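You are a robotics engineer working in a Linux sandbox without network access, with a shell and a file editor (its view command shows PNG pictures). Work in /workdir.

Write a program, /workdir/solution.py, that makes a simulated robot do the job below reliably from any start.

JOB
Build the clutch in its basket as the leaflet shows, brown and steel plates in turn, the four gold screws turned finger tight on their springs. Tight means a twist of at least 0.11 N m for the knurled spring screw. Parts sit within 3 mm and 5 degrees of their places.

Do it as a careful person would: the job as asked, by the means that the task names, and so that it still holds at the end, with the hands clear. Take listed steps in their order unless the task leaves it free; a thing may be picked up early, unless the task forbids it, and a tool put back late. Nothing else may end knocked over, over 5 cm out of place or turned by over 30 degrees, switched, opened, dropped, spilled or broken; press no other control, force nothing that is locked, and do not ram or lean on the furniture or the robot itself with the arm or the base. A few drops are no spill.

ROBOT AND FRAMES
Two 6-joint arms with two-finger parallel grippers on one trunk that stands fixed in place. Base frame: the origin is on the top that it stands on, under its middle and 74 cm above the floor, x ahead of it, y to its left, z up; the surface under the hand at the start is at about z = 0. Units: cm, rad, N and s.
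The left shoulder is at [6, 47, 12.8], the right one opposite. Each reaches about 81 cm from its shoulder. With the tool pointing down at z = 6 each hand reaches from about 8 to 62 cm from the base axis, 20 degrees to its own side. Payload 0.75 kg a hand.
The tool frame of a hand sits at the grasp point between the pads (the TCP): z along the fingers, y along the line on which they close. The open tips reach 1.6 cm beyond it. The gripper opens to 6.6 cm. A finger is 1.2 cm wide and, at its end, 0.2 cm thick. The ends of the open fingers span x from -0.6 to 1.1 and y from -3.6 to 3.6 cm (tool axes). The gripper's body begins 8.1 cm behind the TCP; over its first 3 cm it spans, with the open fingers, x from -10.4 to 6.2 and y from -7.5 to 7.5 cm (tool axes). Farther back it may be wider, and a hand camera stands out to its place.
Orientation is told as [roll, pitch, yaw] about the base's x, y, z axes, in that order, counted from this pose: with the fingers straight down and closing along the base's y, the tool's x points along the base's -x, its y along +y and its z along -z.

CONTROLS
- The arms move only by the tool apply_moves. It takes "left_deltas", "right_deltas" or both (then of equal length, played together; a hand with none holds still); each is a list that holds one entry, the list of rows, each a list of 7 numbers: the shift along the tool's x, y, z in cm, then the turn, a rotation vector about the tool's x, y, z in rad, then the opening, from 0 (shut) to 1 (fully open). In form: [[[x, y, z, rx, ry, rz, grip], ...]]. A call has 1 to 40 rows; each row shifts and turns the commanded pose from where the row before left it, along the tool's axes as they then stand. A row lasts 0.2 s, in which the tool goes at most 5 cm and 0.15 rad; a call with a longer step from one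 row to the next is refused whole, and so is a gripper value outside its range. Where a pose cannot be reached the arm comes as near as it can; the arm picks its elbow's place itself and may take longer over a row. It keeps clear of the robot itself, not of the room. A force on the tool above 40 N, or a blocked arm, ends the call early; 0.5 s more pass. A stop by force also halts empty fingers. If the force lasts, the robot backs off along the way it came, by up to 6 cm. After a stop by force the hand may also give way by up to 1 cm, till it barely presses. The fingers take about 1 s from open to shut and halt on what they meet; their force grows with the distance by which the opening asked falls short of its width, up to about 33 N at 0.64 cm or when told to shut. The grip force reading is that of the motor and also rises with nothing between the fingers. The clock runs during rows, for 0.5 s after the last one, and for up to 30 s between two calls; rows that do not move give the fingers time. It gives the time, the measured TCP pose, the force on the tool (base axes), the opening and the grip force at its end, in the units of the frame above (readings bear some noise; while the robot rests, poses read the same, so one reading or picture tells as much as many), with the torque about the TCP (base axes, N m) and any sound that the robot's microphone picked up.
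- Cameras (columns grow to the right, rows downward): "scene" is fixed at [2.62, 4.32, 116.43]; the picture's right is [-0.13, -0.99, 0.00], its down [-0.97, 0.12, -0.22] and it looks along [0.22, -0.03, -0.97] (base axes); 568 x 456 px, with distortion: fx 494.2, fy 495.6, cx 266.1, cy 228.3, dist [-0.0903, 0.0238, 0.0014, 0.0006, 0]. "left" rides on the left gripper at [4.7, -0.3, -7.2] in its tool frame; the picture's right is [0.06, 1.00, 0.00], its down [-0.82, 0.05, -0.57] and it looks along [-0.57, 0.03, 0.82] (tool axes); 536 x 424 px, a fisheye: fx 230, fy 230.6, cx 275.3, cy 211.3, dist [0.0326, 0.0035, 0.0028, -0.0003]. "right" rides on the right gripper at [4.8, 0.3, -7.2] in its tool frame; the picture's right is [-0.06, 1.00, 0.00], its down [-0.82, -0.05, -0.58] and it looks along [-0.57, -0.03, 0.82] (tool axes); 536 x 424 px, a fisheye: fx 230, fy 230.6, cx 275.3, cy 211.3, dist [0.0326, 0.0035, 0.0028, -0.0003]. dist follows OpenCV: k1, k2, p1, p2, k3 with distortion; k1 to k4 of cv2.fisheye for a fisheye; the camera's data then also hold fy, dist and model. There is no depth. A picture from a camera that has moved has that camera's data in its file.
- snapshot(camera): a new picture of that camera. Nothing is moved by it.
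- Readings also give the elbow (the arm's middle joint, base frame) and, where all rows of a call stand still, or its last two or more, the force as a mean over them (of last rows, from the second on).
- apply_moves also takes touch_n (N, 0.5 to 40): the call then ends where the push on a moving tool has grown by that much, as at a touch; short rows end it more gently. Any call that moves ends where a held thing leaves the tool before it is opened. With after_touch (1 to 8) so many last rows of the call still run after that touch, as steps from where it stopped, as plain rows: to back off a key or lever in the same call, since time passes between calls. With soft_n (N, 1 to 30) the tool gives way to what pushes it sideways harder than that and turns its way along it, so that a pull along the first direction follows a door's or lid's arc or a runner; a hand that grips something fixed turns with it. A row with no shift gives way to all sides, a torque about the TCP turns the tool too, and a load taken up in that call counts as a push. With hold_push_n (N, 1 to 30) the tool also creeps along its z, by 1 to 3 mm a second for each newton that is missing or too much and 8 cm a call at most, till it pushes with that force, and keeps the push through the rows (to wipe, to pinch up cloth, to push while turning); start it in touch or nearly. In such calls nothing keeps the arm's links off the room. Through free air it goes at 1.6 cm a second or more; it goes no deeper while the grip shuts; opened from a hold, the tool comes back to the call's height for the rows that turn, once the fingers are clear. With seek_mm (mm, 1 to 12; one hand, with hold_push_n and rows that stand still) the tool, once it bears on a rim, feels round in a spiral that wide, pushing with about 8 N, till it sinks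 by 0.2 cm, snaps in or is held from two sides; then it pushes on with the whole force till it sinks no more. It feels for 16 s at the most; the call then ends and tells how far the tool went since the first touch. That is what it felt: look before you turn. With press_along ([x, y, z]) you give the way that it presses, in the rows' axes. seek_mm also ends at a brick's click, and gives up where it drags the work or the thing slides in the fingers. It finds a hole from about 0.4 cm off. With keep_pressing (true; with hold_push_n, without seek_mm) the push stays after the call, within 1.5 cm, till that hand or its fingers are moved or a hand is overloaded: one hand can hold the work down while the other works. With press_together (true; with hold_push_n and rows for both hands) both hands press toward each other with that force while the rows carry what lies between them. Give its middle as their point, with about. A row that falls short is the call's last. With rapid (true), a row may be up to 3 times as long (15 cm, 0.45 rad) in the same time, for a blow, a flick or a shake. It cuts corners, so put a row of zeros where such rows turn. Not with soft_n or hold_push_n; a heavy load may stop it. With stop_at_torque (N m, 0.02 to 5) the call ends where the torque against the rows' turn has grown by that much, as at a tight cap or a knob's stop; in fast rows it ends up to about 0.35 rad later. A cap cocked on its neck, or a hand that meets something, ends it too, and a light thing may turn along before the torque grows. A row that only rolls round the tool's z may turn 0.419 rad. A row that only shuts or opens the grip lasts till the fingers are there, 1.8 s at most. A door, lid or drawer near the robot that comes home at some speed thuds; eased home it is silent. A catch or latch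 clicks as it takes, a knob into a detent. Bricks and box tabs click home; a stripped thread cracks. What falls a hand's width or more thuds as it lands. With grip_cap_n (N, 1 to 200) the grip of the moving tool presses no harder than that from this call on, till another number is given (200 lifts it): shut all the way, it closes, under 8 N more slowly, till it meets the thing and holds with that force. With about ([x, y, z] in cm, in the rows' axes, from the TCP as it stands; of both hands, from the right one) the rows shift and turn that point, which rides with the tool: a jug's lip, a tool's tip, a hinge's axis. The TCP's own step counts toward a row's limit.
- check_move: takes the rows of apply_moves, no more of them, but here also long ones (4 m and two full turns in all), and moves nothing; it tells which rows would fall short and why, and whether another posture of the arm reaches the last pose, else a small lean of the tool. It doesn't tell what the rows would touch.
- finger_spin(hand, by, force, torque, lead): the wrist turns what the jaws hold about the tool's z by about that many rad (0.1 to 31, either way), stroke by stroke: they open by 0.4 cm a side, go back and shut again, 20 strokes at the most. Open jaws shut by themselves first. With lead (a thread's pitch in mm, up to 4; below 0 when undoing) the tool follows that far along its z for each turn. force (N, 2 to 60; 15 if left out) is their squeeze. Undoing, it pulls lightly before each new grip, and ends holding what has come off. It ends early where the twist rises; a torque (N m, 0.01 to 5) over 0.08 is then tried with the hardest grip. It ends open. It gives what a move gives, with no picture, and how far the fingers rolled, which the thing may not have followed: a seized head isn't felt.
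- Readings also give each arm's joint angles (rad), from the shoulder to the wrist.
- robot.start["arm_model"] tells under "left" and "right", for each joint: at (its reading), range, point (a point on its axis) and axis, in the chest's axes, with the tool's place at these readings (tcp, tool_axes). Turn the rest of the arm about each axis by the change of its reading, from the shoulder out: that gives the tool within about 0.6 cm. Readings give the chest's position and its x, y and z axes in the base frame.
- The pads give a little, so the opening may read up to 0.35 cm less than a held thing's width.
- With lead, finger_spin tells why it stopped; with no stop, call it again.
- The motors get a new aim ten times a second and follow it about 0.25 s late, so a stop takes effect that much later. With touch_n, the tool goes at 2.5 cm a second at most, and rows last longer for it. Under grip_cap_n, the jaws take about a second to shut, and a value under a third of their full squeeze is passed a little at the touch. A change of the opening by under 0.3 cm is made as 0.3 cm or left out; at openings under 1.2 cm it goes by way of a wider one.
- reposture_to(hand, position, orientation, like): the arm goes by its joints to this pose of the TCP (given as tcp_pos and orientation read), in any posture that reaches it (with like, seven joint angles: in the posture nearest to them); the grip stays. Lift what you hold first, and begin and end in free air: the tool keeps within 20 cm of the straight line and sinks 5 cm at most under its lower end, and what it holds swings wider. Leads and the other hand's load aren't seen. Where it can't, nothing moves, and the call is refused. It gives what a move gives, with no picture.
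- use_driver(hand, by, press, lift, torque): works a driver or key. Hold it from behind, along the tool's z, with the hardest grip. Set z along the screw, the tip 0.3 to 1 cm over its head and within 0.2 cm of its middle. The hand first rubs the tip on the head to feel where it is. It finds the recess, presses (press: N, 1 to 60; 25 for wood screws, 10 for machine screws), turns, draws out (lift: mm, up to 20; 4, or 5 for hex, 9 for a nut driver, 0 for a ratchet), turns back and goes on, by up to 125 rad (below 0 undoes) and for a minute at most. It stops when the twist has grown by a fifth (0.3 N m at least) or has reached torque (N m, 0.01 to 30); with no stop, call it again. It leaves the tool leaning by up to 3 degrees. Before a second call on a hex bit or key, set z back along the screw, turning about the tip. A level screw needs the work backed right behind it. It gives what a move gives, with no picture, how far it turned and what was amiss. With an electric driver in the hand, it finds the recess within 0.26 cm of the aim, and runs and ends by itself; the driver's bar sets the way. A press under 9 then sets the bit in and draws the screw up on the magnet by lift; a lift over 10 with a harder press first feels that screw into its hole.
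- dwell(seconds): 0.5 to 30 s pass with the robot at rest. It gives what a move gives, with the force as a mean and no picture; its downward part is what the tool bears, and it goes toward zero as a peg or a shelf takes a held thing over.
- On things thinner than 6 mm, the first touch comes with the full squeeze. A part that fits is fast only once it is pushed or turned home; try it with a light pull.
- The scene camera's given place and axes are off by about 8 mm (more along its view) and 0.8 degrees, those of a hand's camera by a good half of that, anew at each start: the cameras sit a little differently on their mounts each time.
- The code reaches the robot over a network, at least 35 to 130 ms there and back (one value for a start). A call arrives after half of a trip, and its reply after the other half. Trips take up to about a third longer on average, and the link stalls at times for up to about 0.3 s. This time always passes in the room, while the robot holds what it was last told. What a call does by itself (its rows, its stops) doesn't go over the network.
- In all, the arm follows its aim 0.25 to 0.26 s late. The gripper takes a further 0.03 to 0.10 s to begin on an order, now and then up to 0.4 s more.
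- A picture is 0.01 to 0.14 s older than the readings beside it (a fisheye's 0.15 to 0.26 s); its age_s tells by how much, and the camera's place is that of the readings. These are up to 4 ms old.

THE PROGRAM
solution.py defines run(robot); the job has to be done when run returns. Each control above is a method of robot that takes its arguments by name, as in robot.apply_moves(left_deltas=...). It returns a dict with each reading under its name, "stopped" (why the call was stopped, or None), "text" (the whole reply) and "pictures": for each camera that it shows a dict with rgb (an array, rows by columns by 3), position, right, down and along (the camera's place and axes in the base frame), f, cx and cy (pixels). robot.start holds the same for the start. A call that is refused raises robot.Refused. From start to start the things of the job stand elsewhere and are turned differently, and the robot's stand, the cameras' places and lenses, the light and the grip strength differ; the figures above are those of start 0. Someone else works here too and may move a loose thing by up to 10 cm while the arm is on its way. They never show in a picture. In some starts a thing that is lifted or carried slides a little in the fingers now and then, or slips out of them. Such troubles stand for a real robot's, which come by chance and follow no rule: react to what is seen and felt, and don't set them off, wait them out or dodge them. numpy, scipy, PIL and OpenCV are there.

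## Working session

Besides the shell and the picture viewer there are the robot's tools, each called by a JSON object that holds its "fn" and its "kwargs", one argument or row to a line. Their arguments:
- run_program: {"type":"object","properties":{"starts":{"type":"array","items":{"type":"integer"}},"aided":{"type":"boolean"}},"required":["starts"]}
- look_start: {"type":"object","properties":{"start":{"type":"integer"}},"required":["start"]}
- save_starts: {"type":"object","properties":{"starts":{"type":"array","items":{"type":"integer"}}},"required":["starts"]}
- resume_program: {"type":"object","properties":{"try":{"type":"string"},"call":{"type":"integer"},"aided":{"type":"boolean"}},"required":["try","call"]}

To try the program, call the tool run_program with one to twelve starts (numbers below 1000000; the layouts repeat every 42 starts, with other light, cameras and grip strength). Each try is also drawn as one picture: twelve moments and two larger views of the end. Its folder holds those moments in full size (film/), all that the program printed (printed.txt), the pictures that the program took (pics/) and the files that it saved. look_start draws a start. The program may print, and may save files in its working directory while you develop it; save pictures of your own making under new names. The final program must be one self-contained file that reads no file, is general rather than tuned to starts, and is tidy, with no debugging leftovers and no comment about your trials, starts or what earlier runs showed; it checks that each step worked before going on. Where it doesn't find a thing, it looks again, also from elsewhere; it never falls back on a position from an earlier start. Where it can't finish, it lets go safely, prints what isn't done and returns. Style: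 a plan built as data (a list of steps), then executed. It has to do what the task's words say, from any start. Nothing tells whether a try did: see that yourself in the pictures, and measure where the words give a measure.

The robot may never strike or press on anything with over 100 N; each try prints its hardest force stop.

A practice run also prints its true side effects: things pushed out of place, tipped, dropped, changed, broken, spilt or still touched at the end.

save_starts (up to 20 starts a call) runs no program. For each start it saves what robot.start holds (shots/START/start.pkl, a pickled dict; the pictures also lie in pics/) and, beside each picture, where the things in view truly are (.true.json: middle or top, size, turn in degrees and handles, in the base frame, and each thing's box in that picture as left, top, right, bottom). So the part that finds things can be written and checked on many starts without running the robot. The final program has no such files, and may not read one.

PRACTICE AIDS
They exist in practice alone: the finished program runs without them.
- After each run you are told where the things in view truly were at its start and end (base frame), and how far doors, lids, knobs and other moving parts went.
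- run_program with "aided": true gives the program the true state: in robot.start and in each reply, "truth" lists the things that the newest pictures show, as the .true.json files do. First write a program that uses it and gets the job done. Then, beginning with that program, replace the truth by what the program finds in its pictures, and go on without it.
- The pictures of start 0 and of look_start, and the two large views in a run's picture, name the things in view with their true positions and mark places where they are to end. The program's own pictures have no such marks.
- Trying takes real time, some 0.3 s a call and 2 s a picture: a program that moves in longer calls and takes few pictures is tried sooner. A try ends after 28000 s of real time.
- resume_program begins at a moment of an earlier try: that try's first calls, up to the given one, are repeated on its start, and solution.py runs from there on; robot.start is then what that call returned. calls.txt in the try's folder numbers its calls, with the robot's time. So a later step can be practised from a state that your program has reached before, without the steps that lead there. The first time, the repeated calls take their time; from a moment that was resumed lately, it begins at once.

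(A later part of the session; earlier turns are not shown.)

```bash
cd /workdir; cat src/22_parts.py src/25_clutch.py
```

```text
# ---------------------------------------------------------------- the parts (z is up as they are built in)

POSTS = 1.905 * np.array([[1, 1], [-1, 1], [-1, -1], [1, -1]])


@dataclass(eq=False)
class Grip:
    """A way to hold a part: the tool's pose in the part's frame."""
    pose: np.ndarray
    width: float
    cost: float
    upper: bool = True
    on_table: bool = False


def both_ways(*slants):
    return (0.0, *slants, *np.negative(slants))


class Part(Shape):
    """A loose part. Its first solid has its main colour; stances are the leans at which it stays put."""
    stances = (0.0,)
    squeeze, clear_support = 200, 0.6

    def __init__(self):
        super().__init__()
        self.symmetries = [yawed(2 * np.pi * k / (self.folds or 24)) for k in range(self.folds or 24)]
        self.hull = Balls.at(np.vstack([arc(solid.radius, z, 8 + 2 * int(solid.radius)).points
                                        for solid in self.solids for z in (solid.low, solid.high)]))
        self.grips = list(self.list_grips())

    def is_steady(self, pose):
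        return min(abs(lean(pose) - stance) for stance in self.stances) < 0.15

    def lowest(self, pose):
        """The height of its lowest point."""
        return pose[2, 3] + min(z * pose[2, 2] - solid.radius * np.sin(lean(pose)) for solid in self.solids for z in (solid.low, solid.high))


class Plate(Part):
    grain, margin, border, unlike, guesses, edge_share, least_score = 0.3, 0.7, 1.5, 0.2, 4, 0.33, 0.5
    leads, reaches = arc(4.5, 0, 4).points, (8, 5, 3, 2, 1.5)
    axes = np.array([Z] + [rot(turn * Z) @ rot(tilt * X) @ Z for tilt, count in ((0.11, 6), (0.22, 12), (0.36, 14))
                           for turn in np.arange(count) * 2 * np.pi / count])

    def footprint(self, points):
        return self.solids[0].distance(points + self.core)


class Ring(Plate):
    """It is pinched across its band, at one of its holds: angle, inner and outer radius, cost."""
    INNER, OUTER = 4.33, 5.5

    def list_grips(self):
        for angle, inner, outer, cost in self.holds:
            for side in (-np.pi / 2, np.pi / 2):
                def pinch(slant, tips):
                    return yawed(angle) @ frame(hand_axes(side, slant), ((inner + outer) / 2, 0, tips)) @ frame(at=-TIP)

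                for slant in (*both_ways(0.15, 0.3), 0.45, 0.6):
                    yield Grip(pinch(slant, -0.15), outer - inner, cost + 2 * abs(slant))
                for slant in both_ways(0.1):
                    yield Grip(pinch(slant, 0.5 * abs(slant)), outer - inner, cost + 4 + 20 * abs(slant), on_table=True)


class BrownPlate(Ring):
    name, folds, core, colours = "brown plate", 8, 0.15 * Z, (brown, grey)
    solids = Tube(Ring.OUTER, 0, 0.3, Ring.INNER), Lugs(6.3, 0.04, 0.26, 5.5, folds=8, half=0.59)
    holds = (0, Ring.INNER, 6.3, 0), (np.pi / 8, Ring.INNER, Ring.OUTER, 1)
    band = arc(5.52, 0.3, 5, 0.25).around(8, np.pi / 8) + arc(Ring.INNER, 0.3, 48).reversed()
    tabs = (line((6.3, -0.59, 0.26), (6.3, 0.59, 0.26), 4) + line((6.3, 0.59, 0.26), (5.5, 0.59, 0.26), 3, 0.25).mirrored()).around(8)

    def edges(self, eye):
        return [(self.band, None), (self.tabs, None)]


class SteelPlate(Ring):
    name, folds, core, colours = "steel plate", 6, 0.1 * Z, (grey, grey)
    solids = Tube(Ring.OUTER, 0, 0.2, Ring.INNER), Lugs(4.4, 0, 0.2, 3.95, folds=6, phase=np.pi / 6, half=0.5)
    holds = (*((angle, Ring.INNER, Ring.OUTER, abs(angle)) for angle in both_ways(np.pi / 12)), (np.pi / 6, 3.95, Ring.OUTER, 1))
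    band = arc(Ring.OUTER, 0.2, 56) + arc(Ring.INNER, 0.2, 6, 0.36).around(6).reversed()
    teeth = (line((3.95, 0.5, 0.2), (3.95, -0.5, 0.2), 4) + line((4.33, 0.5, 0.2), (3.95, 0.5, 0.2), 2, 0.35).mirrored()).around(6, np.pi / 6)

    def edges(self, eye):
        return [(self.band, None), (self.teeth, None)]


class PressurePlate(Plate):
    name, folds, core, colours = "pressure plate", 4, 0.6 * Z, (grey, grey)
    solids = disc, boss = Tube(5.5, 0, 0.8), Tube(1.29, 0.8, 2.6)
    holes = arc(0.61, 0.8, 14, centre=POSTS[0]).around(4) + arc(0.67, 2.6, 14)

    def edges(self, eye):
        return [(self.disc.edges(eye, 48), None), (self.boss.edges(eye, 20), None), (self.holes, darker_inside)]

    def list_grips(self):
        for azimuth in np.arange(6) * np.pi / 12:
            for slant in (*both_ways(0.12, 0.3), 0.45, 0.6, 0.75):
                yield Grip(frame(hand_axes(azimuth, slant), 1.8 * Z) @ frame(at=-PAD), 2 * self.boss.radius, 1.5 * abs(slant - 0.1))


class SmallPart(Part):
    """It is round and has two holds, an upper and a lower one: the solid and the height of the pads."""
    grain, margin, border, unlike, guesses, edge_share, least_score = 0.17, 0.35, 1.5, 0.45, 36, 0.5, 0.3
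    folds, leads, reaches = 0, np.zeros((1, 3)), (2.5, 2, 1.5)
    axes = np.array([rot(turn * Z) @ rot(tilt * X) @ Z for tilt in np.linspace(0, np.pi, 11)
                     for turn in np.linspace(0, 2 * np.pi, max(1, round(18 * np.sin(tilt))), endpoint=False)])

    def footprint(self, points):
        return np.linalg.norm(points, axis=-1) - 0.85

    def list_grips(self):
        for (solid, height), way in zip(self.holds, (1, -1)):
            wider = [other for other in self.solids if other.radius > solid.radius]
            for slant in both_ways(0.12, 0.3, 0.45, 0.6, 0.75, 0.9, 1.1, 1.33, 1.57):
                for z in np.arange(height, solid.high + 0.2 if way > 0 else solid.low - 0.2, 0.05 * way):
                    pose = frame(hand_axes(0, slant + np.pi * (way < 0)), z * Z) @ frame(at=-PAD)
                    if all(other.distance(fingers(2 * solid.radius).moved(pose).centres).min() > 0.2 for other in wider):
                        yield Grip(pose, 2 * solid.radius, abs(slant - 0.1) + 3 * abs(z - height), way > 0)
                        break


class Lifter(SmallPart):
    name, core, colours, stances = "lifter", 1.9 * Z, (grey, grey, grey), (0.0, 1.88)
    solids = pin, flange, stem = Tube(0.58, 1.65, 3.22), Tube(1.11, 1.43, 1.65), Tube(0.37, 0, 1.43)
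    holds = (pin, 2.75), (stem, 0.7)

    def edges(self, eye):
        tip = arc(0.457, 3.42, 16)
        return [(self.stem.edges(eye, 12) + self.flange.thin_edges(eye, 32) + self.pin.edges(eye, 20) + tip, None)]


class Spring(SmallPart):
    name, core, colours, stances, squeeze = "spring", 1.2 * Z, (green,), (0.0, np.pi / 2), 15
    solids = coil, = Tube(0.85, 0.06, 2.34, 0.62),
    holds = (coil, 1.75), (coil, 0.45)
    axes = SmallPart.axes[SmallPart.axes[:, 2] > -0.01]

    def __init__(self):
        super().__init__()
        self.symmetries += [turn @ frame(DOWN, 2 * self.core) for turn in self.symmetries]

    def edges(self, eye):
        (top, top_bore), (bottom, bottom_bore) = wire_ring(eye, 0.727, 0.126, 2.22, 1), wire_ring(eye, 0.727, 0.126, 0.18, -1)
        return [(top + bottom + flanks(eye, 0.854, 0.15, 2.25, 8), green_ends), (top_bore + bottom_bore, None)]


class Screw(SmallPart):
    name, core, colours, stances = "screw", 0.6 * Z, (gold, gold, grey), (np.pi, 1.69, 0.0)
    solids = head, flange, shank = Tube(0.81, 0.15, 1.35), Tube(0.95, 0, 0.15), Tube(0.29, -1.1, 0)
    holds, leads = ((head, 0.75), (shank, -0.6)), np.array([[0, 0, shank.low]])
    clear_support = 0.7

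    def edges(self, eye):
        knurl = replace(self.head, radius=0.78)
        head = knurl.rim(eye, knurl.high, 28) + flanks(eye, knurl.radius, knurl.low, knurl.high, 7)
        flange = (arc(0.945, 0, 32), gold_ends) if eye[2] > 0 else (self.flange.thin_edges(eye, 32), None)
        return [(head + self.shank.edges(eye, 16), None), flange]


BROWN, STEEL, PRESSURE_PLATE, LIFTER, SPRING, SCREW = BrownPlate(), SteelPlate(), PressurePlate(), Lifter(), Spring(), Screw()
PARTS = PRESSURE_PLATE, BROWN, STEEL, SPRING, SCREW, LIFTER
# ---------------------------------------------------------------- the clutch and what stands round it

TABLE = (0, -64), (74, 64)
POST_TOP, POST_RADIUS = 9.05, 0.56
BASE_HALF, BASE_TOP, BASKET_TOP, HUB_TOP, HUB_FLANGE, SHAFT_TOP = 8.48, 1.2, 6.8, 6.3, 4.7, 5.67


class Clutch(Shape):
    """The empty basket and hub on their blue base; the origin is on the table under the middle."""
    CELL, HALF = 0.05, 9.0
    solids = (
        Block((0, 0, BASE_TOP / 2), (BASE_HALF, BASE_HALF, BASE_TOP / 2)), Lugs(10.95, 0, 1.75, 9.9, folds=4, phase=np.pi / 4),
        Tube(7.1, 0, 2.6), Tube(6.07, 0, 4.2), Tube(5.38, 0, HUB_FLANGE), Tube(1.3, 0, 5.27), Tube(0.88, 0, SHAFT_TOP),
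        Lugs(6.07, 0, BASKET_TOP, 5.6, folds=8, phase=np.pi / 8, half=1.55),
        Tube(3.73, 0, HUB_TOP, 3.34), Lugs(4.06, 0, HUB_TOP, 3.4, folds=6, half=1.34),
        *(Tube(POST_RADIUS, 0, POST_TOP, centre=post) for post in POSTS))
    base = line((BASE_HALF, -BASE_HALF, BASE_TOP), (BASE_HALF, BASE_HALF, BASE_TOP), 24, 0.03).around(4)
    holes = arc(0.285, POST_TOP, 12, centre=POSTS[0]).around(4)
    details = joined([
        arc(0.604, 1.36, 10, centre=(7.38, 7.38)).around(4),
        arc(0.55, 8.96, 14, centre=POSTS[0]).around(4),
        line((6.011, 0.985, BASKET_TOP), (5.624, 2.329, BASKET_TOP), 4).mirrored().around(8),
        arc(3.34, HUB_TOP, 40),
        arc(3.73, HUB_TOP, 3, 0.12).around(6, np.pi / 6),
        line((4.058, 0, HUB_TOP), (3.846, 1.334, HUB_TOP), 3, 0.2).mirrored().around(6),
        arc(5.38, HUB_FLANGE, 40),
        arc(0.883, SHAFT_TOP, 14),
        line((1.39, 0, 5.27), (0.695, 1.204, 5.27), 3, 0.2).around(6)])
    bare_metal = (arc(3.55, HUB_TOP, 40) + arc(5.85, BASKET_TOP, 3, 0.14).around(8, np.pi / 8) + arc(4.8, HUB_FLANGE, 40)).points

    def __init__(self):
        super().__init__()
        ticks = np.arange(-self.HALF, self.HALF + self.CELL / 2, self.CELL)
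        tops = [solid.high * (solid.distance(lattice(ticks, ticks, [solid.high - 0.1])[:, :, 0]) < 0) for solid in self.solids]
        self.relief = ndimage.grey_erosion(np.max(tops, 0), size=3)

    def inside(self, points):
        cells = np.clip(np.rint((points[..., :2] + self.HALF) / self.CELL).astype(int), 0, len(self.relief) - 1)
        return points[..., 2] < self.relief[cells[..., 0], cells[..., 1]] - 0.02

    def edges(self, eye):
        sides = joined([flanks(eye, POST_RADIUS, 6.0, 8.6, 5, centre) for centre in POSTS])
        return [(self.base, blue_inside), (self.holes, darker_inside), (self.details + sides, None)]


class Rest(Shape):
    """Two wooden rails on a board, on which a plate is laid out."""
    rails = [Block((x, 0, 0.65), (0.39, 6.42, 0.65)) for x in (-2.72, 2.72)]
    solids = (*rails, Block((0, 0, 0.15), (3.3, 6.42, 0.15)), Tube(0.6, 0, 0.85))
    colours, border, turns, reaches, most = (light_wood,), 1.0, np.arange(36) * np.pi / 36, (4, 3, 2), 5

    def footprint(self, points):
        return np.minimum(*(rail.distance(points + rail.centre[2] * Z) for rail in self.rails))

    def edges(self, eye):
        return [(joined([rail.top(0.6) for rail in self.rails]), None)]


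class Rack(Shape):
    """A wooden bar with five holes."""
    solids = bar, foot = Block((0, 0, 1.1), (1.425, 10.59, 1.1)), Block((0, 0, 0.4), (1.425, 12.43, 0.4))
    holes = joined([arc(0.35, 2.2, 6, centre=(0, 4.534 * k)) for k in range(-2, 3)])
    colours, border, turns, reaches, most = (light_wood,), 1.2, Rest.turns, (6, 3, 2), 1

    def footprint(self, points):
        return self.bar.distance(points + Z)

    def edges(self, eye):
        return [(self.bar.top(0.6), None), (self.holes, darker_inside)]


class Leaflet(Shape):
    """It leans back on its stand; the origin is in the middle of its lower edge."""
    HALF, BACK, TOP = 21.0, 14.7, 26.3
    solids = (Block((9.65, 0, TOP / 2), (9.65, HALF, TOP / 2)),)
    outline = line((0, HALF, 0.35), (0, -HALF, 0.35), 40, 0.02) + line((0, -HALF, 0.2), (BACK, -HALF, TOP), 24, 0.03).mirrored()
    colours, border, turns, reaches, most = (grey,), 2.5, np.arange(-1.2, 1.21, 0.06), (25, 15, 8, 4, 3), 1

    def footprint(self, points):
        return np.where(points[..., 0] < 2.5, self.distance(points + 0.3 * Z), np.inf)

    def distance(self, points):
        return np.maximum(super().distance(points), points @ unit(np.array([-self.TOP, 0, self.BACK])))

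    def edges(self, eye):
        return [(self.outline, grey_inside)]


CLUTCH, REST, RACK, LEAFLET = Clutch(), Rest(), Rack(), Leaflet()
MAST, ARM_FOOT = Shape(Tube(4.5, 0, 120)), Shape(Tube(10.2, 0, 2.5), Tube(7.5, 0, 16))
OFF_LIMITS = Shape(Block((130, 0, 0), (50, 200, 200)), *(Block((0, y, 0), (200, 50, 200)) for y in (-123, 123)))
```

```bash
cd /workdir; cat src/30_arm.py src/40_calibration.py
```

```text
# ---------------------------------------------------------------- the arms

JOINTS = [0, 1, 3, 4, 5, 6]
LEVERS = np.array([50, 50, 45, 20, 22, 11])
SMOOTH_JOINTS, WRIST_JOINTS = [1, 3, 4, 5], [3, 4]
SAG = np.array([0, 0.0115, 0.0135, 0.031, 0.007, 0])
FRICTION, LOADED_FRICTION = np.array([0.0046, 0.001, 0.001, 0.0023, 0.0027, 0.0043]), np.array([0, 0.0074, 0.0068, 0, 0, 0])
MOST_TRIM = 0.009


def angle_about(axis, a, b):
    return np.arctan2(axis @ cross(a, b), a @ b - (a @ axis) * (b @ axis))


class Linkage:
    """An arm's ideal geometry: waist, shoulder, elbow and a ball wrist."""

    def __init__(self, model, chest):
        self.rest = np.array(model["at"])[JOINTS]
        self.limits = np.array(model["range"])[JOINTS]
        self.points = carry(chest, np.array(model["point"])[JOINTS])
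        self.axes = unit(np.array(model["axis"])[JOINTS]) @ chest[:3, :3].T
        self.rest_tool = chest @ frame(squared_up(np.array(model["tool_axes"], float).T), model["tcp"])
        self.roll_sense = np.sign(self.axes[5] @ self.rest_tool[:3, 2])

    def links(self, angles):
        moved = [np.eye(4)]
        for point, axis, angle in zip(self.points, self.axes, angles - self.rest):
            turn = rot(axis * angle)
            moved.append(moved[-1] @ frame(turn, point - turn @ point))
        return moved[1:]

    def tool(self, angles):
        return self.links(angles)[-1] @ self.rest_tool

    def forearm(self, angles):
        return carry(self.links(angles)[2], np.linspace(self.points[2], self.points[4], 6))

    def lags(self, angles):
        """By how much each joint trails its aim: from the weight beyond it, and from its friction."""
        links = self.links(angles)
        places = np.array([carry(link, point) for link, point in zip(links, self.points)])
        axes = np.array([link[:3, :3] @ axis for link, axis in zip(links, self.axes)])
        masses = (places[2], 0.3 * (np.arange(6) < 2)), (places[4], 0.5 * (np.arange(6) < 3)), ((links[-1] @ self.rest_tool)[:3, 3], 0.4)
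        moments = sum(mass * np.cross(axes, place - places)[:, 2] for place, mass in masses) / 30
        return SAG * moments, FRICTION + LOADED_FRICTION * np.abs(moments)

    def solve(self, pose):
        """Joint angles for a tool pose, elbow up and wrist bent down; None beyond the reach."""
        waist, lift, bend, twist, pitch, roll = self.axes
        shoulder, elbow, wrist = self.points[[1, 2, 4]]
        motion = pose @ inverse(self.rest_tool)
        goal, upper, fore = carry(motion, wrist) - shoulder, elbow - shoulder, wrist - elbow
        cosine = (goal @ goal - upper @ upper - fore @ fore) / (2 * np.sqrt((upper @ upper) * (fore @ fore)))
        if abs(cosine) > 1:
            return None
        first = angle_about(waist, wrist - shoulder, goal)
        third = np.arccos(cosine) - angle_about(bend, upper, fore)
        second = angle_about(lift, upper + rot(bend * third) @ fore, rot(-waist * first) @ goal)
        left = (rot(waist * first) @ rot(lift * second) @ rot(bend * third)).T @ motion[:3, :3]
        fifth = np.arccos(np.clip(-twist @ left @ roll, -1, 1)) - np.arccos(-twist @ roll)
        fifth *= np.sign(angle_about(pitch, -twist, roll))
        fourth = angle_about(twist, rot(pitch * fifth) @ roll, left @ roll)
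        sixth = angle_about(roll, pitch, (rot(twist * fourth) @ rot(pitch * fifth)).T @ left @ pitch)
        return wrapped(self.rest + np.array([first, second, third, fourth, fifth, sixth]))


class Arm:
    """One arm: where its hand truly is, and how to bring it somewhere in spite of the joints' friction."""
    ERROR_SIZES = np.r_[0.03, 0.012, 0.012, 0.06, 0.05, 0.06, 2.0, 2.0, 0.3, 0.008, 0.008, 0.008, 0.06, 0.06, 0.08, 0.004, 0.004, 0.004]

    def __init__(self, robot, side):
        self.robot, self.side = robot, side
        start = robot.start
        chest = frame(squared_up(np.array(start["chest axes"], float).T), start["chest position"])
        self.linkage = Linkage(start["arm_model"][side], chest)
        self.set_errors(np.zeros(18))
        self.note(start)
        self.aim, self.trim, self.anchored = self.angles, np.zeros(6), False
        self.grip = 1.0
        self.white = np.ones(3)
        self.load = self.held = self.grasped = None
        self.attempts = 0
        self.mount = camera_mount(start["pictures"][side], self.linkage.tool(self.angles), self.opening)

    def set_errors(self, errors):
        """Offsets of the joints' readings, of the arm's foot and of the fingers."""
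        self.errors = errors
        foot = frame(at=self.linkage.points[0])
        self.foot = foot @ nudge(errors[6:12]) @ inverse(foot)
        self.hand = nudge(errors[12:])

    def reading(self, name):
        return np.array(self.reply[f"{self.side}_{name}"], float)

    def note(self, reply):
        """Take in a reply; the tool's pose tells the joint angles more finely than their own readings."""
        self.reply = reply
        coarse = self.reading("joint angles")[JOINTS]
        fine = self.linkage.solve(frame(Rotation.from_euler("xyz", self.reading("orientation")).as_matrix() @ DOWN, self.reading("tcp_pos")))
        self.angles = fine if fine is not None and np.abs(fine - coarse).max() < 0.03 else coarse
        self.opening = float(self.reading("grip_width"))

    def tool_at(self, angles):
        return self.foot @ self.linkage.tool(angles + self.errors[:6]) @ self.hand

    @property
    def tool(self):
        return self.tool_at(self.angles)

    @property
    def shoulder(self):
        return carry(self.foot, self.linkage.points[1])

    def bearing(self, point):
        return np.arctan2(*(point[:2] - self.shoulder[:2])[::-1])

    def range_to(self, point):
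        return np.hypot(*(point[:2] - self.shoulder[:2]))

    def hull(self, angles):
        """Forearm, hand and load as balls."""
        hand = fingers(max(self.opening, self.grip * FULL_OPENING), ROUGH_FINGER) + HAND_BODY
        if self.load:
            hand += self.load.shape.hull.moved(self.held)
        return hand.moved(self.tool_at(angles)) + Balls.at(self.linkage.forearm(angles), 4.5).moved(self.foot)

    def solve(self, pose):
        """The joints' readings at a true tool pose, or None where the arm cannot work well."""
        angles = self.linkage.solve(inverse(self.foot) @ pose @ inverse(self.hand))
        if angles is None:
            return None
        angles = wrapped(angles - self.errors[:6])
        low, high = self.linkage.limits.T
        fits = np.all((angles > low + 0.06) & (angles < high - 0.06)) and angles[2] > 0.4 and angles[4] > 0.25
        return angles if fits else None

    def strain(self, pose):
        """How awkward a tool pose is for the arm; infinite where it is out of reach."""
        angles = self.solve(pose)
        if angles is None:
            return np.inf
        _, lift, bend, twist, pitch, roll = angles
        near_ends = [0.9 - bend, bend - 2.4, 0.7 - pitch, pitch - 1.95, abs(roll) - 2.6, abs(twist) - 2.5, -1.4 - lift]
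        return 12 * np.sum(np.maximum(near_ends, 0) ** 2) + 0.25 * twist ** 2 + 0.04 * roll ** 2

    def view_from(self, picture):
        view = View(picture, self.tool @ self.mount, self.white)
        view.angles = self.angles
        mask_hand(view, self.tool, self.opening)
        return view

    def look(self):
        return self.view_from(self.robot.snapshot(camera=self.side)["pictures"][self.side])

    def look_pose(self, target, azimuth, slant, distance, aside=0.0):
        """The tool pose that has a point in the free part of the picture."""
        axes = hand_axes(azimuth, slant)
        return frame(axes, target - axes @ (self.mount[:3, 3] + distance * unit(np.array([-0.12, aside, 1]))))

    def send(self, rows, **options):
        self.note(self.robot.apply_moves(**{self.side + "_deltas": [[[*map(float, row), self.grip] for row in rows]]}, **options))
        self.anchored &= not self.reply["stopped"]
        return self.reply["stopped"]

    def anchor(self):
        """Name the commanded pose outright after a stop or a long way; rows only add to it, and their errors add up."""
        if self.anchored:
            return
        self.aim, self.trim = self.angles + self.linkage.lags(self.angles)[0], np.zeros(6)
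        pose = self.linkage.tool(self.aim)
        orientation = Rotation.from_matrix(pose[:3, :3] @ DOWN).as_euler("xyz")
        try:
            self.note(self.robot.reposture_to(hand=self.side, position=pose[:3, 3].tolist(), orientation=orientation.tolist(),
                                              like=np.insert(self.aim, 2, 0).tolist()))
            self.anchored = not self.reply["stopped"]
        except self.robot.Refused:
            pass

    def play(self, aims, pause=2, **options):
        """Command a series of joint angles, one row each."""
        poses = [self.linkage.tool(angles) for angles in (self.aim, *aims)]
        rows = [difference(a, b) for a, b in zip(poses, poses[1:])] + [np.zeros(6)] * pause
        for first in range(0, len(rows), 40):
            stopped = self.send(rows[first:first + 40], **options)
            if stopped:
                raise Stopped(f"the {self.side} arm was stopped: {stopped}")
        self.aim = aims[-1]

    def follow(self, path, pace=4.0):
        """Go through joint postures, leading each joint by its sag and its friction; pace is in cm a row."""
        self.anchor()
        aims, last = [self.aim], self.angles
        for angles in path:
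            sag, friction = self.linkage.lags(angles)
            lead = friction * np.sign(angles - last) * (np.abs(angles - last) > 0.0006)
            taken_up = last + self.linkage.lags(last)[0] + self.trim + lead
            if np.abs(taken_up - aims[-1]).max() > 0.004 and np.abs(angles - last).max() > 0.02:
                aims += self.spaced(aims[-1], taken_up, 4.0)
            aims += self.spaced(aims[-1], angles + sag + self.trim + lead, pace)
            began, last = last, angles
        self.anchored &= np.abs(last - self.angles).max() < 0.3
        self.play(aims[1:])
        lag = self.aim - self.angles - sag
        if np.abs(lag).max() > 0.08:
            self.anchored = False
            raise Stopped(f"the {self.side} arm fell short of its aim")
        moved = (self.angles - began) * np.sign(lead) > 0.002
        trim = np.where(moved, 0.6 * self.trim + 0.4 * (lag - lead), np.clip(self.trim, lag - friction, lag + friction))
        self.trim = np.clip(trim, -MOST_TRIM, MOST_TRIM)

    def relax(self):
        """Aim at where the arm is, so that it pushes on nothing."""
        self.trim = np.zeros(6)
        self.follow([self.angles])

    def spaced(self, a, b, pace):
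        rough = [self.linkage.tool(a + (b - a) * share) for share in np.linspace(0, 1, 7)]
        steps = np.array([difference(p, q) for p, q in zip(rough, rough[1:])])
        longest = max(np.linalg.norm(steps[:, :3], axis=1).max() / pace, np.linalg.norm(steps[:, 3:], axis=1).max() / min(0.13, 0.06 * pace))
        count = max(1, int(np.ceil(6 * longest)))
        return [a + (b - a) * (k + 1) / count for k in range(count)]

    def line_to(self, pose):
        """Postures along the straight way to a pose, or None where a part of it is out of reach."""
        start = self.tool
        step = difference(start, pose)
        count = int(np.ceil(max(np.linalg.norm(step[:3]) / 1.5, np.linalg.norm(step[3:]) / 0.12, 1e-3)))
        path = [self.solve(blend(start, pose, (k + 1) / count)) for k in range(count)]
        if any(angles is None for angles in path) or np.abs(np.diff([self.angles, *path], axis=0)).max() > 0.8:
            return None
        return path

    @staticmethod
    def adjusted(angles, joints, misses):
        """A posture in which some joints are turned so that misses(angles) become least."""
        angles = angles.copy()
        for _ in range(3):
            miss = misses(angles)
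            slopes = np.stack([(misses(angles + step) - miss) / 1e-5 for step in 1e-5 * np.eye(6)[joints]], 1)
            angles[joints] -= np.linalg.solve(slopes.T @ slopes + np.eye(len(joints)), slopes.T @ miss)
        return angles

    def creep_to(self, pose, point):
        """A short way by shoulder and wrist alone, which is truer; None where it would tilt the tool too much."""
        axis = self.held[:3, 2] if self.load and self.load.shape.folds else Z

        def misses(angles):
            tool = self.tool_at(angles)
            return np.r_[carry(tool, point) - carry(pose, point), 5 * difference(pose, tool)[3:] @ axis]

        angles = self.adjusted(self.angles, SMOOTH_JOINTS, misses)
        tilt = np.linalg.norm(difference(pose, self.tool_at(angles))[3:])
        return [angles] if tilt < 0.028 and np.linalg.norm(misses(angles)) < 0.02 else None

    def miss(self, pose, points=TIP, height=0.5):
        """How far points of the tool are from their places in a pose; height is what their height counts."""
        off = np.atleast_2d(carry(self.tool, points) - carry(pose, points))
        tilt = np.linalg.norm(difference(pose, self.tool)[3:])
        return np.hypot(np.hypot(off[:, 0], off[:, 1]).max(), height * off[:, 2].mean()) + 5 * max(0.0, tilt - 0.032)

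    def move(self, pose, within=0.3, tries=3, pace=2.0, points=TIP, height=0.5):
        """Go straight to a pose and correct until the readings show it; tells whether they do."""
        for attempt in range(tries):
            if self.miss(pose, points, height) <= within:
                return True
            path = (self.miss(pose, points, 1) < 1.2 and self.creep_to(pose, np.atleast_2d(points).mean(0))) or self.line_to(pose)
            if path is None:
                raise Trouble(f"the {self.side} arm cannot reach a pose")
            self.follow(path, pace if attempt == 0 else 0.5)
        return self.miss(pose, points, height) <= within

    def press(self, force, **options):
        """Feel downward until the hand pushes with a force, then ease off."""
        self.send([np.zeros(6)] * 4, hold_push_n=force, press_along=(-self.tool[2, :3]).tolist(), **options)
        self.anchored = False
        self.anchor()

    def wind(self, by, place, **options):
        """Roll the hand by its wrist alone, the finger tips about a place; gives the torque that remains against it."""
        self.anchor()
        axis = self.linkage.tool(self.angles)[:3, 2]
        rolled = self.angles + np.outer(np.linspace(0, by, 2 + int(abs(by) / 0.41))[1:], self.linkage.roll_sense * np.eye(6)[5])
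        postures = [self.adjusted(start, WRIST_JOINTS, lambda angles: (carry(self.tool_at(angles), TIP) - place)[:2]) for start in rolled]
        try:
            self.play([angles + self.linkage.lags(angles)[0] + self.trim for angles in postures], pause=0, rapid=True, **options)
        except Stopped:
            if not self.resisted:
                raise
        return -np.sign(by) * self.reading("torque") @ axis

    @property
    def resisted(self):
        return "torque grew" in (self.reply["stopped"] or "")

    def set_opening(self, width, **options):
        self.grip = float(np.clip(width / FULL_OPENING, 0, 1))
        self.send([np.zeros(6)], **options)

    def shut(self, squeeze):
        self.set_opening(0, grip_cap_n=squeeze)
        self.send([np.zeros(6)] * 2)

    def let_go(self, by):
        self.relax()
        self.set_opening(self.opening + by)
        self.load = self.held = self.grasped = None
        self.send([np.zeros(6)] * 2)
# ---------------------------------------------------------------- calibration on the clutch

def fit_clutch_roughly(view, guess):
    wide = [3, 3, 2, 0.08, 0.08, 0.15]
    on_base = fit_edges([view], outline_of(CLUTCH, groups=slice(1)), guess, wide, (36, 24, 14, 8, 4, 3)).pose
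    fits = [fit_edges([view], outline_of(CLUTCH), pose, wide, (6, 4, 3, 2, 1.5)) for pose in (guess, on_base)]
    return max(fits, key=lambda fit: fit.support)


def find_clutch(view):
    """Try the model on every patch of blue."""
    blue = (blueness(view.rgb) > 0.12) & (view.clear > 0) & (view.rgb.max(2) > 30)
    patches, count = ndimage.label(ndimage.binary_closing(ndimage.binary_opening(blue), iterations=4))
    fits = []
    for patch in np.argsort(-np.bincount(patches.ravel(), minlength=count + 1)[1:])[:4] + 1:
        places = view.at_height(np.argwhere(patches == patch)[:, ::-1], BASE_TOP)[:, :2]
        middle, _, degrees = cv2.minAreaRect(places.astype(np.float32))
        for turn in (0.0, wrapped(np.radians(degrees), np.pi / 2)):
            fits.append(fit_clutch_roughly(view, shift(*middle, 0) @ yawed(turn)))
    return [fit for fit in fits if fit.support > 0.6 and fit.count > 200 and lean(fit.pose) < 0.25]


def white_balance(views, clutch):
    """The gains that make the clutch's bare metal grey."""
    points = carry(clutch.pose, CLUTCH.bare_metal)
    colours = np.vstack([view.sample(view.rgb, view.project(points[in_sight(view, points, [clutch])])) for view in views])
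    colours = colours[(colours.max(1) < 240) & (colours.min(1) > 40)]
    return np.median(colours[:, 1:2] / colours, 0)


@dataclass
class Sighting:
    """The clutch as one picture shows it, in the tool frame."""
    angles: np.ndarray
    pose: np.ndarray
    weight: np.ndarray

    @classmethod
    def of(cls, view, fit):
        covariance = 4 * fit.covariance + np.diag(np.square([0.03] * 3 + [0.0015] * 3))
        return cls(view.angles, inverse(view.tool) @ fit.pose, np.linalg.inv(np.linalg.cholesky(covariance)))


def calibrate(arm, sightings, clutch, clutch_known):
    """Fit the arm's errors, and the clutch's place unless it is known, to the sightings."""
    sizes = arm.ERROR_SIZES if clutch_known else np.r_[arm.ERROR_SIZES[:6], 0.3, 0.3, arm.ERROR_SIZES[8:]]

    def placed(values):
        return clutch if clutch_known else shift(*values[18:20], 0) @ yawed(values[20])

    def misses(values):
        arm.set_errors(values[:18].copy())
        seen = [s.weight @ difference(s.pose, inverse(arm.tool_at(s.angles)) @ placed(values)) for s in sightings]
        return np.concatenate([*seen, values[:18] / sizes])

    first = arm.errors if clutch_known else np.r_[arm.errors, clutch[:2, 3], heading(clutch)]
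    best = least_squares(misses, first, loss="soft_l1", f_scale=3.0, x_scale="jac", max_nfev=12).x
    return placed(best), np.sqrt(np.mean(misses(best)[:-18] ** 2))


def varied(postures, count):
    """The first posture and others that differ most from each other, in a handy order."""
    if not postures:
        return []
    scaled = np.array(postures) * [3, 2, 1.5, 1.5, 1.5, 0.6]
    chosen = [0]
    while len(chosen) < min(count, len(postures)):
        chosen.append(int(np.linalg.norm(scaled[:, None] - scaled[chosen], axis=2).min(1).argmax()))
    ordered = [chosen.pop(0)]
    while chosen:
        ordered.append(min(chosen, key=lambda k: np.abs(postures[k] - postures[ordered[-1]]).max()))
        chosen.remove(ordered[-1])
    return [postures[k] for k in ordered]
```

```bash
cd /workdir; cat src/45_finding.py src/50_world.py
```

```text
# ---------------------------------------------------------------- finding things in pictures

class Chart:
    """The pictures laid onto a level plane and averaged."""
    CELL = 0.2

    def __init__(self, views, low, high, z):
        self.points = lattice(np.arange(low[0], high[0], self.CELL), np.arange(low[1], high[1], self.CELL), [z])[:, :, 0]
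        self.sheets = []
        for view in views:
            distance = np.linalg.norm(self.points - view.eye, axis=2)
            pixels = view.project(self.points).astype(np.float32)
            weight = view.sample(view.clear, pixels) * ramp((view.eye[2] - z) / distance, 0.3, 0.7) * (30 / distance) ** 3
            self.sheets.append((view, pixels, weight.astype(np.float32)))
        self.cover = sum(weight for _, _, weight in self.sheets)

    def of(self, colour):
        return sum(weight * view.shows(colour, pixels) for view, pixels, weight in self.sheets) / (self.cover + 0.01)

    def matches(self, shape, turns, least):
        """Scores and level poses, the best first, at which the shape's footprint has its colour and the border round it has not."""
        cells = int((shape.size + shape.border) / self.CELL)
        ticks = self.CELL * np.arange(-cells, cells + 1)
        layer, scores = self.of(shape.colours[0]), []
        for turn in turns:
            gap = shape.footprint(lattice(ticks, ticks, [0])[:, :, 0] @ rot(turn * Z))
            inner, outer = gap < 0, (gap > 0.35 * shape.border) & (gap < shape.border)
            scores.append(cv2.filter2D(layer, -1, inner / inner.sum() - outer / outer.sum(), borderType=cv2.BORDER_REPLICATE))
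        best = np.max(scores, 0)
        peaks = np.argwhere((best > least) & (best == ndimage.maximum_filter(best, int(min(shape.size, 6) / self.CELL) | 1)))
        return [(best[i, j], shift(*self.points[i, j]) @ yawed(turns[np.argmax([score[i, j] for score in scores])]))
                for i, j in sorted(peaks, key=lambda peak: -best[tuple(peak)])]


def best_views(views, points, others, count):
    """The nearest views that show most of the points."""
    near = sorted(views, key=lambda view: np.linalg.norm(view.eye - points.mean(0)))
    near = [view for view in near if view.sees(points).mean() > 0.55][:2 * count]
    return [view for view in near if in_sight(view, points, others).mean() > 0.5][:count]


def find_fixtures(views, shape, chart, others):
    fits = []
    for _, guess in chart.matches(shape, shape.turns, 0.12)[:3 * shape.most]:
        pose = frame(guess[:3, :3], guess[:3, 3] * [1, 1, 0])
        chosen = best_views(views, carry(pose, shape.edges(Z)[0][0].points), [], 4)
        fits.append(fit_edges(chosen, outline_of(shape, others), pose, [1, 1, 0.1, 0.005, 0.005, 0.1], shape.reaches))
    found = []
    for fit in sorted(fits, key=lambda fit: -fit.support):
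        if fit.support > 0.55 and fit.count > 60 and all(thing.distance(carry(fit.pose, Z)) > 3 for thing in found + others):
            found.append(Thing(shape, shift(*fit.pose[:2, 3], 0) @ yawed(heading(fit.pose))))
    return found[:shape.most]


class Shadows:
    """How well a part, turned in various ways about its core, covers its colours in the pictures."""

    def __init__(self, views, part, core, turns):
        self.part, self.core, self.turns = part, core, np.array(turns)
        self.marks = [(view, *self.cast(view)) for view in views]

    def cast(self, view):
        """March a sheaf of rays up to the part; gives where each comes nearest, and its weight for each colour."""
        part = self.part
        reach = np.linalg.norm(part.hull.centres - part.core, axis=1).max() + part.margin
        ticks = np.arange(-reach, reach, part.grain)
        sheaf = lattice(ticks, ticks, [0]).reshape(-1, 3)
        sheaf = sheaf[np.linalg.norm(sheaf, axis=1) < reach] @ turn_onto(Z, unit(self.core - view.eye)).T
        rays = unit(sheaf + self.core - view.eye)
        points, rays = (sheaf - reach * rays) @ self.turns + part.core, rays @ self.turns
        closest, gap = points, np.full(points.shape[:2], np.inf)
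        for _ in range(16):
            ahead = part.distance(points)
            closest, gap = np.where((ahead < gap)[..., None], points, closest), np.minimum(gap, ahead)
            points = points + rays * np.maximum(ahead, 0)[..., None]
        struck = np.argmin([solid.distance(closest) for solid in part.solids], 0)
        offsets = (closest - part.core) @ self.turns.transpose(0, 2, 1)
        seen = view.sees(self.core + offsets)
        hits = {colour: seen & (gap < 0.03) & np.array([own is colour for own in part.colours])[struck] for colour in part.colours}
        border = seen & (gap > 0.08) & (gap < part.margin)
        area = hits[part.colours[0]].sum(1, keepdims=True) + 3
        weights = {colour: 1.5 * hit / area for colour, hit in hits.items()}
        weights[part.colours[0]] = hits[part.colours[0]] / area - border / (border.sum(1, keepdims=True) + 3)
        used = np.argsort(gap >= part.margin, axis=1, kind="stable")[:, :(gap < part.margin).sum(1).max()]
        return np.take_along_axis(offsets, used[..., None], 1), {colour: np.take_along_axis(weight, used, 1) for colour, weight in weights.items()}

    def rate(self, shifts):
        """A score up to about 1 for each shift (rows) and turn (columns)."""
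        scores = 0
        for view, offsets, weights in self.marks:
            slides = view.project(self.core + shifts) - view.project(self.core)
            pixels = view.project(self.core + offsets).astype(np.float32) + slides.astype(np.float32)[:, None, None]
            scores += sum(((view.shows(colour, pixels) - 0.3) * weight).sum(2) for colour, weight in weights.items())
        lowest = [self.part.lowest(self.pose(turn)) for turn in self.turns] + shifts[:, 2:]
        return scores / len(self.marks) - 0.5 * np.maximum(-0.15 - lowest, 0)

    def pose(self, turn, moved=0.0):
        return frame(turn, self.core + moved - turn @ self.part.core)

    def best(self, step, across, upward, count=1):
        """The best poses and their scores within some steps, no two turned alike."""
        level = step * np.arange(-across, across + 1)
        shifts = lattice(level, level, step * np.arange(-upward, upward + 1)).reshape(-1, 3)
        scores = self.rate(shifts) - 0.01 * np.linalg.norm(shifts, axis=1, keepdims=True)
        chosen = []
        for k in np.argsort(-scores.max(0)):
            if len(chosen) < count and all(self.turns[k][:, 2] @ self.turns[j][:, 2] < np.cos(self.part.unlike) for j in chosen):
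                chosen.append(k)
        return [(self.pose(self.turns[k], shifts[scores[:, k].argmax()]), scores[:, k].max()) for k in chosen]


def refit(view, thing, others, pivot, sigma, reaches):
    """Fit a thing to a picture; sigma is the doubt in its pose, along and about the axes of a pivot."""
    offset, outline = inverse(pivot) @ thing.pose, outline_of(thing.shape, others)
    fit = fit_edges([view], lambda view, pose: [(edges.moved(offset), judge) for edges, judge in outline(view, pose @ offset)], pivot, sigma, reaches)
    return replace(fit, pose=fit.pose @ offset)


def fit_held(view, part, held, slides, swings):
    """The best fit of a part in the fingers, tried up to some steps of sliding and swinging from where it was held."""
    pad = view.tool @ frame(at=PAD)
    fits = []
    for slide, swing in product(range(-slides, slides + 1), range(-swings, swings + 1)):
        guess = Thing(part, pad @ nudge([0.1 * slide, 0, 0.05 * slide, 0, 0.065 * swing, 0]) @ frame(at=-PAD) @ held)
        fit = refit(view, guess, [], pad, [0.12, 0.04, 0.07 + 0.04 * slides, 0.03, 0.06, 0.03], part.reaches)
        fits.append((fit.support * min(1, fit.count / 30) - 0.01 * np.hypot(slide, swing), fit))
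    return max(fits, key=lambda entry: entry[0])[1]


def shadow_score(views, part, pose):
    return Shadows(views, part, carry(pose, part.core), [pose[:3, :3]]).rate(np.zeros((1, 3)))[0, 0]


def keyed(views, part, pose):
    """A plate's pose, turned about its axis until its tabs, teeth or holes meet the pictures."""
    marks = [(view, *part.edges(carry(inverse(pose), view.eye))[-1]) for view in views]
    turns = [pose[:3, :3] @ rot(turn * Z) for turn in np.arange(0, 2 * np.pi / part.folds, 0.045)]
    shadows = Shadows(views, part, carry(pose, part.core), turns)
    edges = [np.mean([find_edges(view, edges.moved(shadows.pose(turn)), 2, judge)[2].mean() for view, edges, judge in marks]) for turn in turns]
    return shadows.pose(turns[np.argmax(edges + 2 * shadows.rate(np.zeros((1, 3)))[0])])


def agreed(views, part, pose, others):
    """Each picture is a little off by itself, so the place is the mean of what they show singly."""
    depth = 0.02 if part is SPRING else 0.5
    fits = [fit_edges([view], outline_of(part, others), pose, [0.4, 0.4, depth, 0.01, 0.01, 0.01], (3, 2, 1.5)) for view in views]
    weights = [np.linalg.inv(fit.covariance[:3, :3] + 0.12 ** 2 * np.eye(3)) for fit in fits]
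    return pose @ frame(at=np.linalg.solve(sum(weights), sum(weight @ difference(pose, fit.pose)[:3] for weight, fit in zip(weights, fits))))


def locate(views, part, guess, others, finely=True):
    """The pose of a part whose core lies near the guess, turned in any way; and a score up to about 1."""
    pose, steps = guess, round(1 / part.grain)
    for _ in range(1 + finely):
        (pose, score), = Shadows(views, part, carry(pose, part.core), [pose[:3, :3]]).best(1.5 * part.grain, steps, steps)
        if score > 0.5:
            break
    if score < 0.12:
        return pose, score
    turns = [turn_onto(guess[:3, 2], axis) @ guess[:3, :3] for axis in part.axes]
    results = []
    for pose, _ in Shadows(views, part, carry(pose, part.core), turns).best(part.grain, 1, 1, part.guesses if finely else 1):
        (pose, score), = Shadows(views, part, carry(pose, part.core), [pose[:3, :3]]).best(part.grain / 2, 3, 3)
        if finely or part.folds:
            sigma = [0.2, 0.2, 0.2, 0.12, 0.12, 0.05]
            if part.folds:
                pose = keyed(views, part, fit_edges(views, outline_of(part, others, slice(1)), pose, sigma, (5, 3, 2)).pose)
            fit = fit_edges(views, outline_of(part, others), pose, sigma, (4, 3, 2, 1.5))
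            pose, score = fit.pose, shadow_score(views, part, fit.pose)
            score += part.edge_share * (fit.support - score)
        results.append((pose, score))
        if len(results) >= 4 and max(score for _, score in results) > 0.86:
            break
    pose, score = max(results, key=lambda result: result[1] + 0.04 * part.is_steady(result[0]))
    return (agreed(views, part, pose, others) if finely else pose), score


def is_taken(thing, others):
    """Whether other things already fill the place of a thing."""
    if isinstance(thing.shape, SmallPart):
        return any(other.distance(thing.core) < 0.35 or (other.shape is SPRING and np.linalg.norm(other.core - thing.core) < 1.2) for other in others)
    return any(np.mean(other.distance(thing.rims) < 0.15) > 0.4 for other in others)


def find_parts(views, part, charts, others, count, rejected=()):
    """Up to count such parts beside the other things, the surest first."""
    found, tried = [], list(rejected)
    for _, guess in sorted((match for chart in charts for match in chart.matches(part, [0.0], 0.14)), key=lambda match: -match[0]):
        thing = Thing(part, guess @ frame(at=-part.core))
        known = others + [earlier for earlier, _ in found]
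        if is_taken(thing, known) or any(apart(guess, earlier) < 1.3 for earlier in tried):
            continue
        if len(tried) > len(rejected) + count + 6 or sum(score > 0.62 for _, score in found) >= count:
            break
        tried.append(guess)
        chosen = best_views(views, thing.rims, others, 4)
        if len(chosen) > 1:
            thing.pose, score = locate(chosen, part, thing.pose, others, finely=False)
            if score > part.least_score and not is_taken(thing, known):
                found.append((thing, score))
    return [thing for thing, _ in sorted(found, key=lambda entry: -entry[1])[:count]]
# ---------------------------------------------------------------- what is on the table, and ways between it

class World:
    def __init__(self, arms, parts):
        self.clutch, self.parts, self.mirages = None, parts, {part: [] for part in parts}
        self.fixtures = [Thing(MAST, np.eye(4))] + [Thing(ARM_FOOT, shift(*arm.shoulder[:2], 0)) for arm in arms]
        self.forbidden, self.built, self.loose = [], [], []

    @property
    def standing(self):
        return ([self.clutch] if self.clutch else []) + self.fixtures + self.built

    @property
    def things(self):
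        return self.standing + self.loose

    def missing(self, part):
        return self.parts.count(part) - sum(thing.shape is part for thing in self.built + self.loose)

    def besides(self, thing):
        return [other for other in self.things if other is not thing]

    def keep_out(self, height, behind):
        """Until the table has been looked over, count it as covered to a height, and as high as the leaflet from some x on."""
        covered = Shape(Block((0, 0, 0), (100, 100, height)), Block((behind + 50, 0, 0), (50, 100, LEAFLET.TOP)))
        self.forbidden = [Thing(OFF_LIMITS, np.eye(4)), Thing(covered, np.eye(4))]

    def gaps(self, balls, skip=None, extra=(), floor=0.0):
        """The balls' distances from the floor (first row) and from each thing that is near."""
        rows = [balls.centres[:, 2] - balls.radii - floor]
        for thing in (*self.things, *self.forbidden, *extra):
            near = np.linalg.norm(balls.centres - thing.pose[:3, 3], axis=1) - balls.radii < thing.shape.size + 6
            if thing is not skip and near.any():
                rows.append(np.full(len(near), 6.0))
                rows[-1][near] = thing.distance(balls.centres[near]) - balls.radii[near]
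        return np.array(rows)


class Rig:
    """Both arms, moving through the room without touching anything."""
    CRUISE, CLUTTER = 13.0, 2.5

    def __init__(self, robot, parts):
        self.robot = robot
        self.arms = [Arm(robot, side) for side in ("right", "left")]
        self.world = World(self.arms, parts)
        self.dice = np.random.default_rng(0)

    def other(self, arm):
        return self.arms[arm is self.arms[0]]

    def other_body(self, arm):
        other = self.other(arm)
        return Thing(Shape(other.hull(other.angles)), np.eye(4))

    def room_at(self, arm, postures):
        hulls = [arm.hull(angles) for angles in postures]
        balls = Balls(np.vstack([hull.centres for hull in hulls]), np.concatenate([hull.radii for hull in hulls]))
        return self.world.gaps(balls, extra=[self.other_body(arm)], floor=self.CLUTTER).min(0).reshape(len(hulls), -1).min(1)

    @staticmethod
    def raised(arm, pose, by):
        """A pose higher up, drawn in toward the shoulder as far as the arm needs it."""
        inward = -rot(arm.bearing(pose[:3, 3]) * Z) @ X
        poses = (frame(at=by * Z + back * inward) @ pose for back in np.arange(0, 16, 0.5))
        return next((pose for pose in poses if arm.solve(pose) is not None), None)

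    def ways(self, arm, goal):
        """Ways to a posture, the plainest first."""
        def above(angles):
            pose = self.raised(arm, arm.tool_at(angles), max(2.0, self.CRUISE - np.min(arm.hull(angles).centres[:, 2])))
            return [] if pose is None else [arm.solve(pose)]

        def drawn_in(angles, height):
            bearing = arm.bearing(arm.tool_at(angles)[:3, 3])
            home = arm.solve(frame(hand_axes(bearing), arm.shoulder * [1, 1, 0] + rot(bearing * Z) @ [27, 0, height]))
            return [] if home is None else [np.r_[home[:5], angles[5]]]

        leave, arrive = above(arm.angles), above(goal)
        yield from ([goal], leave + [goal], arrive + [goal], leave + arrive + [goal])
        for height in (24, 16, 30):
            for first, last in (([], []), (leave, []), ([], arrive), (leave, arrive)):
                yield first + drawn_in(arm.angles, height) + drawn_in(goal, height) + last + [goal]
        for count in range(240):
            via = arm.angles + (goal - arm.angles) * self.dice.random(6) + 0.25 * self.dice.normal(size=6)
            if arm.strain(arm.tool_at(via)) < 6:
                yield leave * (count % 4 > 1) + [via] + arrive * (count % 2) + [goal]

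    def travel(self, arm, pose):
        goal = arm.solve(pose)
        if goal is None:
            raise Trouble(f"the {arm.side} arm cannot reach a pose")
        best, best_lack = None, 1.5
        for count, way in enumerate(self.ways(arm, goal)):
            stops = [arm.angles, *way]
            postures = np.vstack([np.linspace(a, b, 2 + int(np.linalg.norm((b - a) * LEVERS) / 2)) for a, b in zip(stops, stops[1:])])
            gone = np.r_[0, np.cumsum(np.linalg.norm(np.diff(postures, axis=0) * LEVERS, axis=1))]
            room = self.room_at(arm, postures)
            wanted = np.minimum(2.8, np.minimum(room[0] + 0.15 * gone, room[-1] + 0.15 * (gone[-1] - gone)) - 0.2)
            lack = np.max(wanted - room)
            if lack < best_lack and room.min() > min(0.3, room[0] - 0.1, room[-1] - 0.1):
                best, best_lack = way, lack
            if best_lack <= 0.01 * count:
                break
        if best is None:
            raise Trouble(f"the {arm.side} arm finds no free way")
        arm.follow(best, 3.0 if arm.load else 4.0)

    def park(self, arm):
        outward = np.sign(arm.shoulder[1]) * 0.1
        pose = frame(hand_axes(outward), arm.shoulder * [1, 1, 0] + rot(outward * Z) @ [20, 0, 24])
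        if arm.miss(pose) > 4:
            self.travel(arm, pose)

    def rise(self, arm, by):
        """Lift the hand straight up, as far as that goes, and on inward."""
        start = arm.tool
        straight = [height for height in np.arange(by, 0.4, -0.5) if arm.solve(shift(0, 0, height) @ start) is not None]
        if straight:
            arm.move(shift(0, 0, straight[0]) @ start, 0.2, 1, 1.2)
        slanting = self.raised(arm, start, by)
        if (not straight or straight[0] < by - 0.1) and slanting is not None:
            arm.move(slanting, 0.2, 1, 1.2)
```

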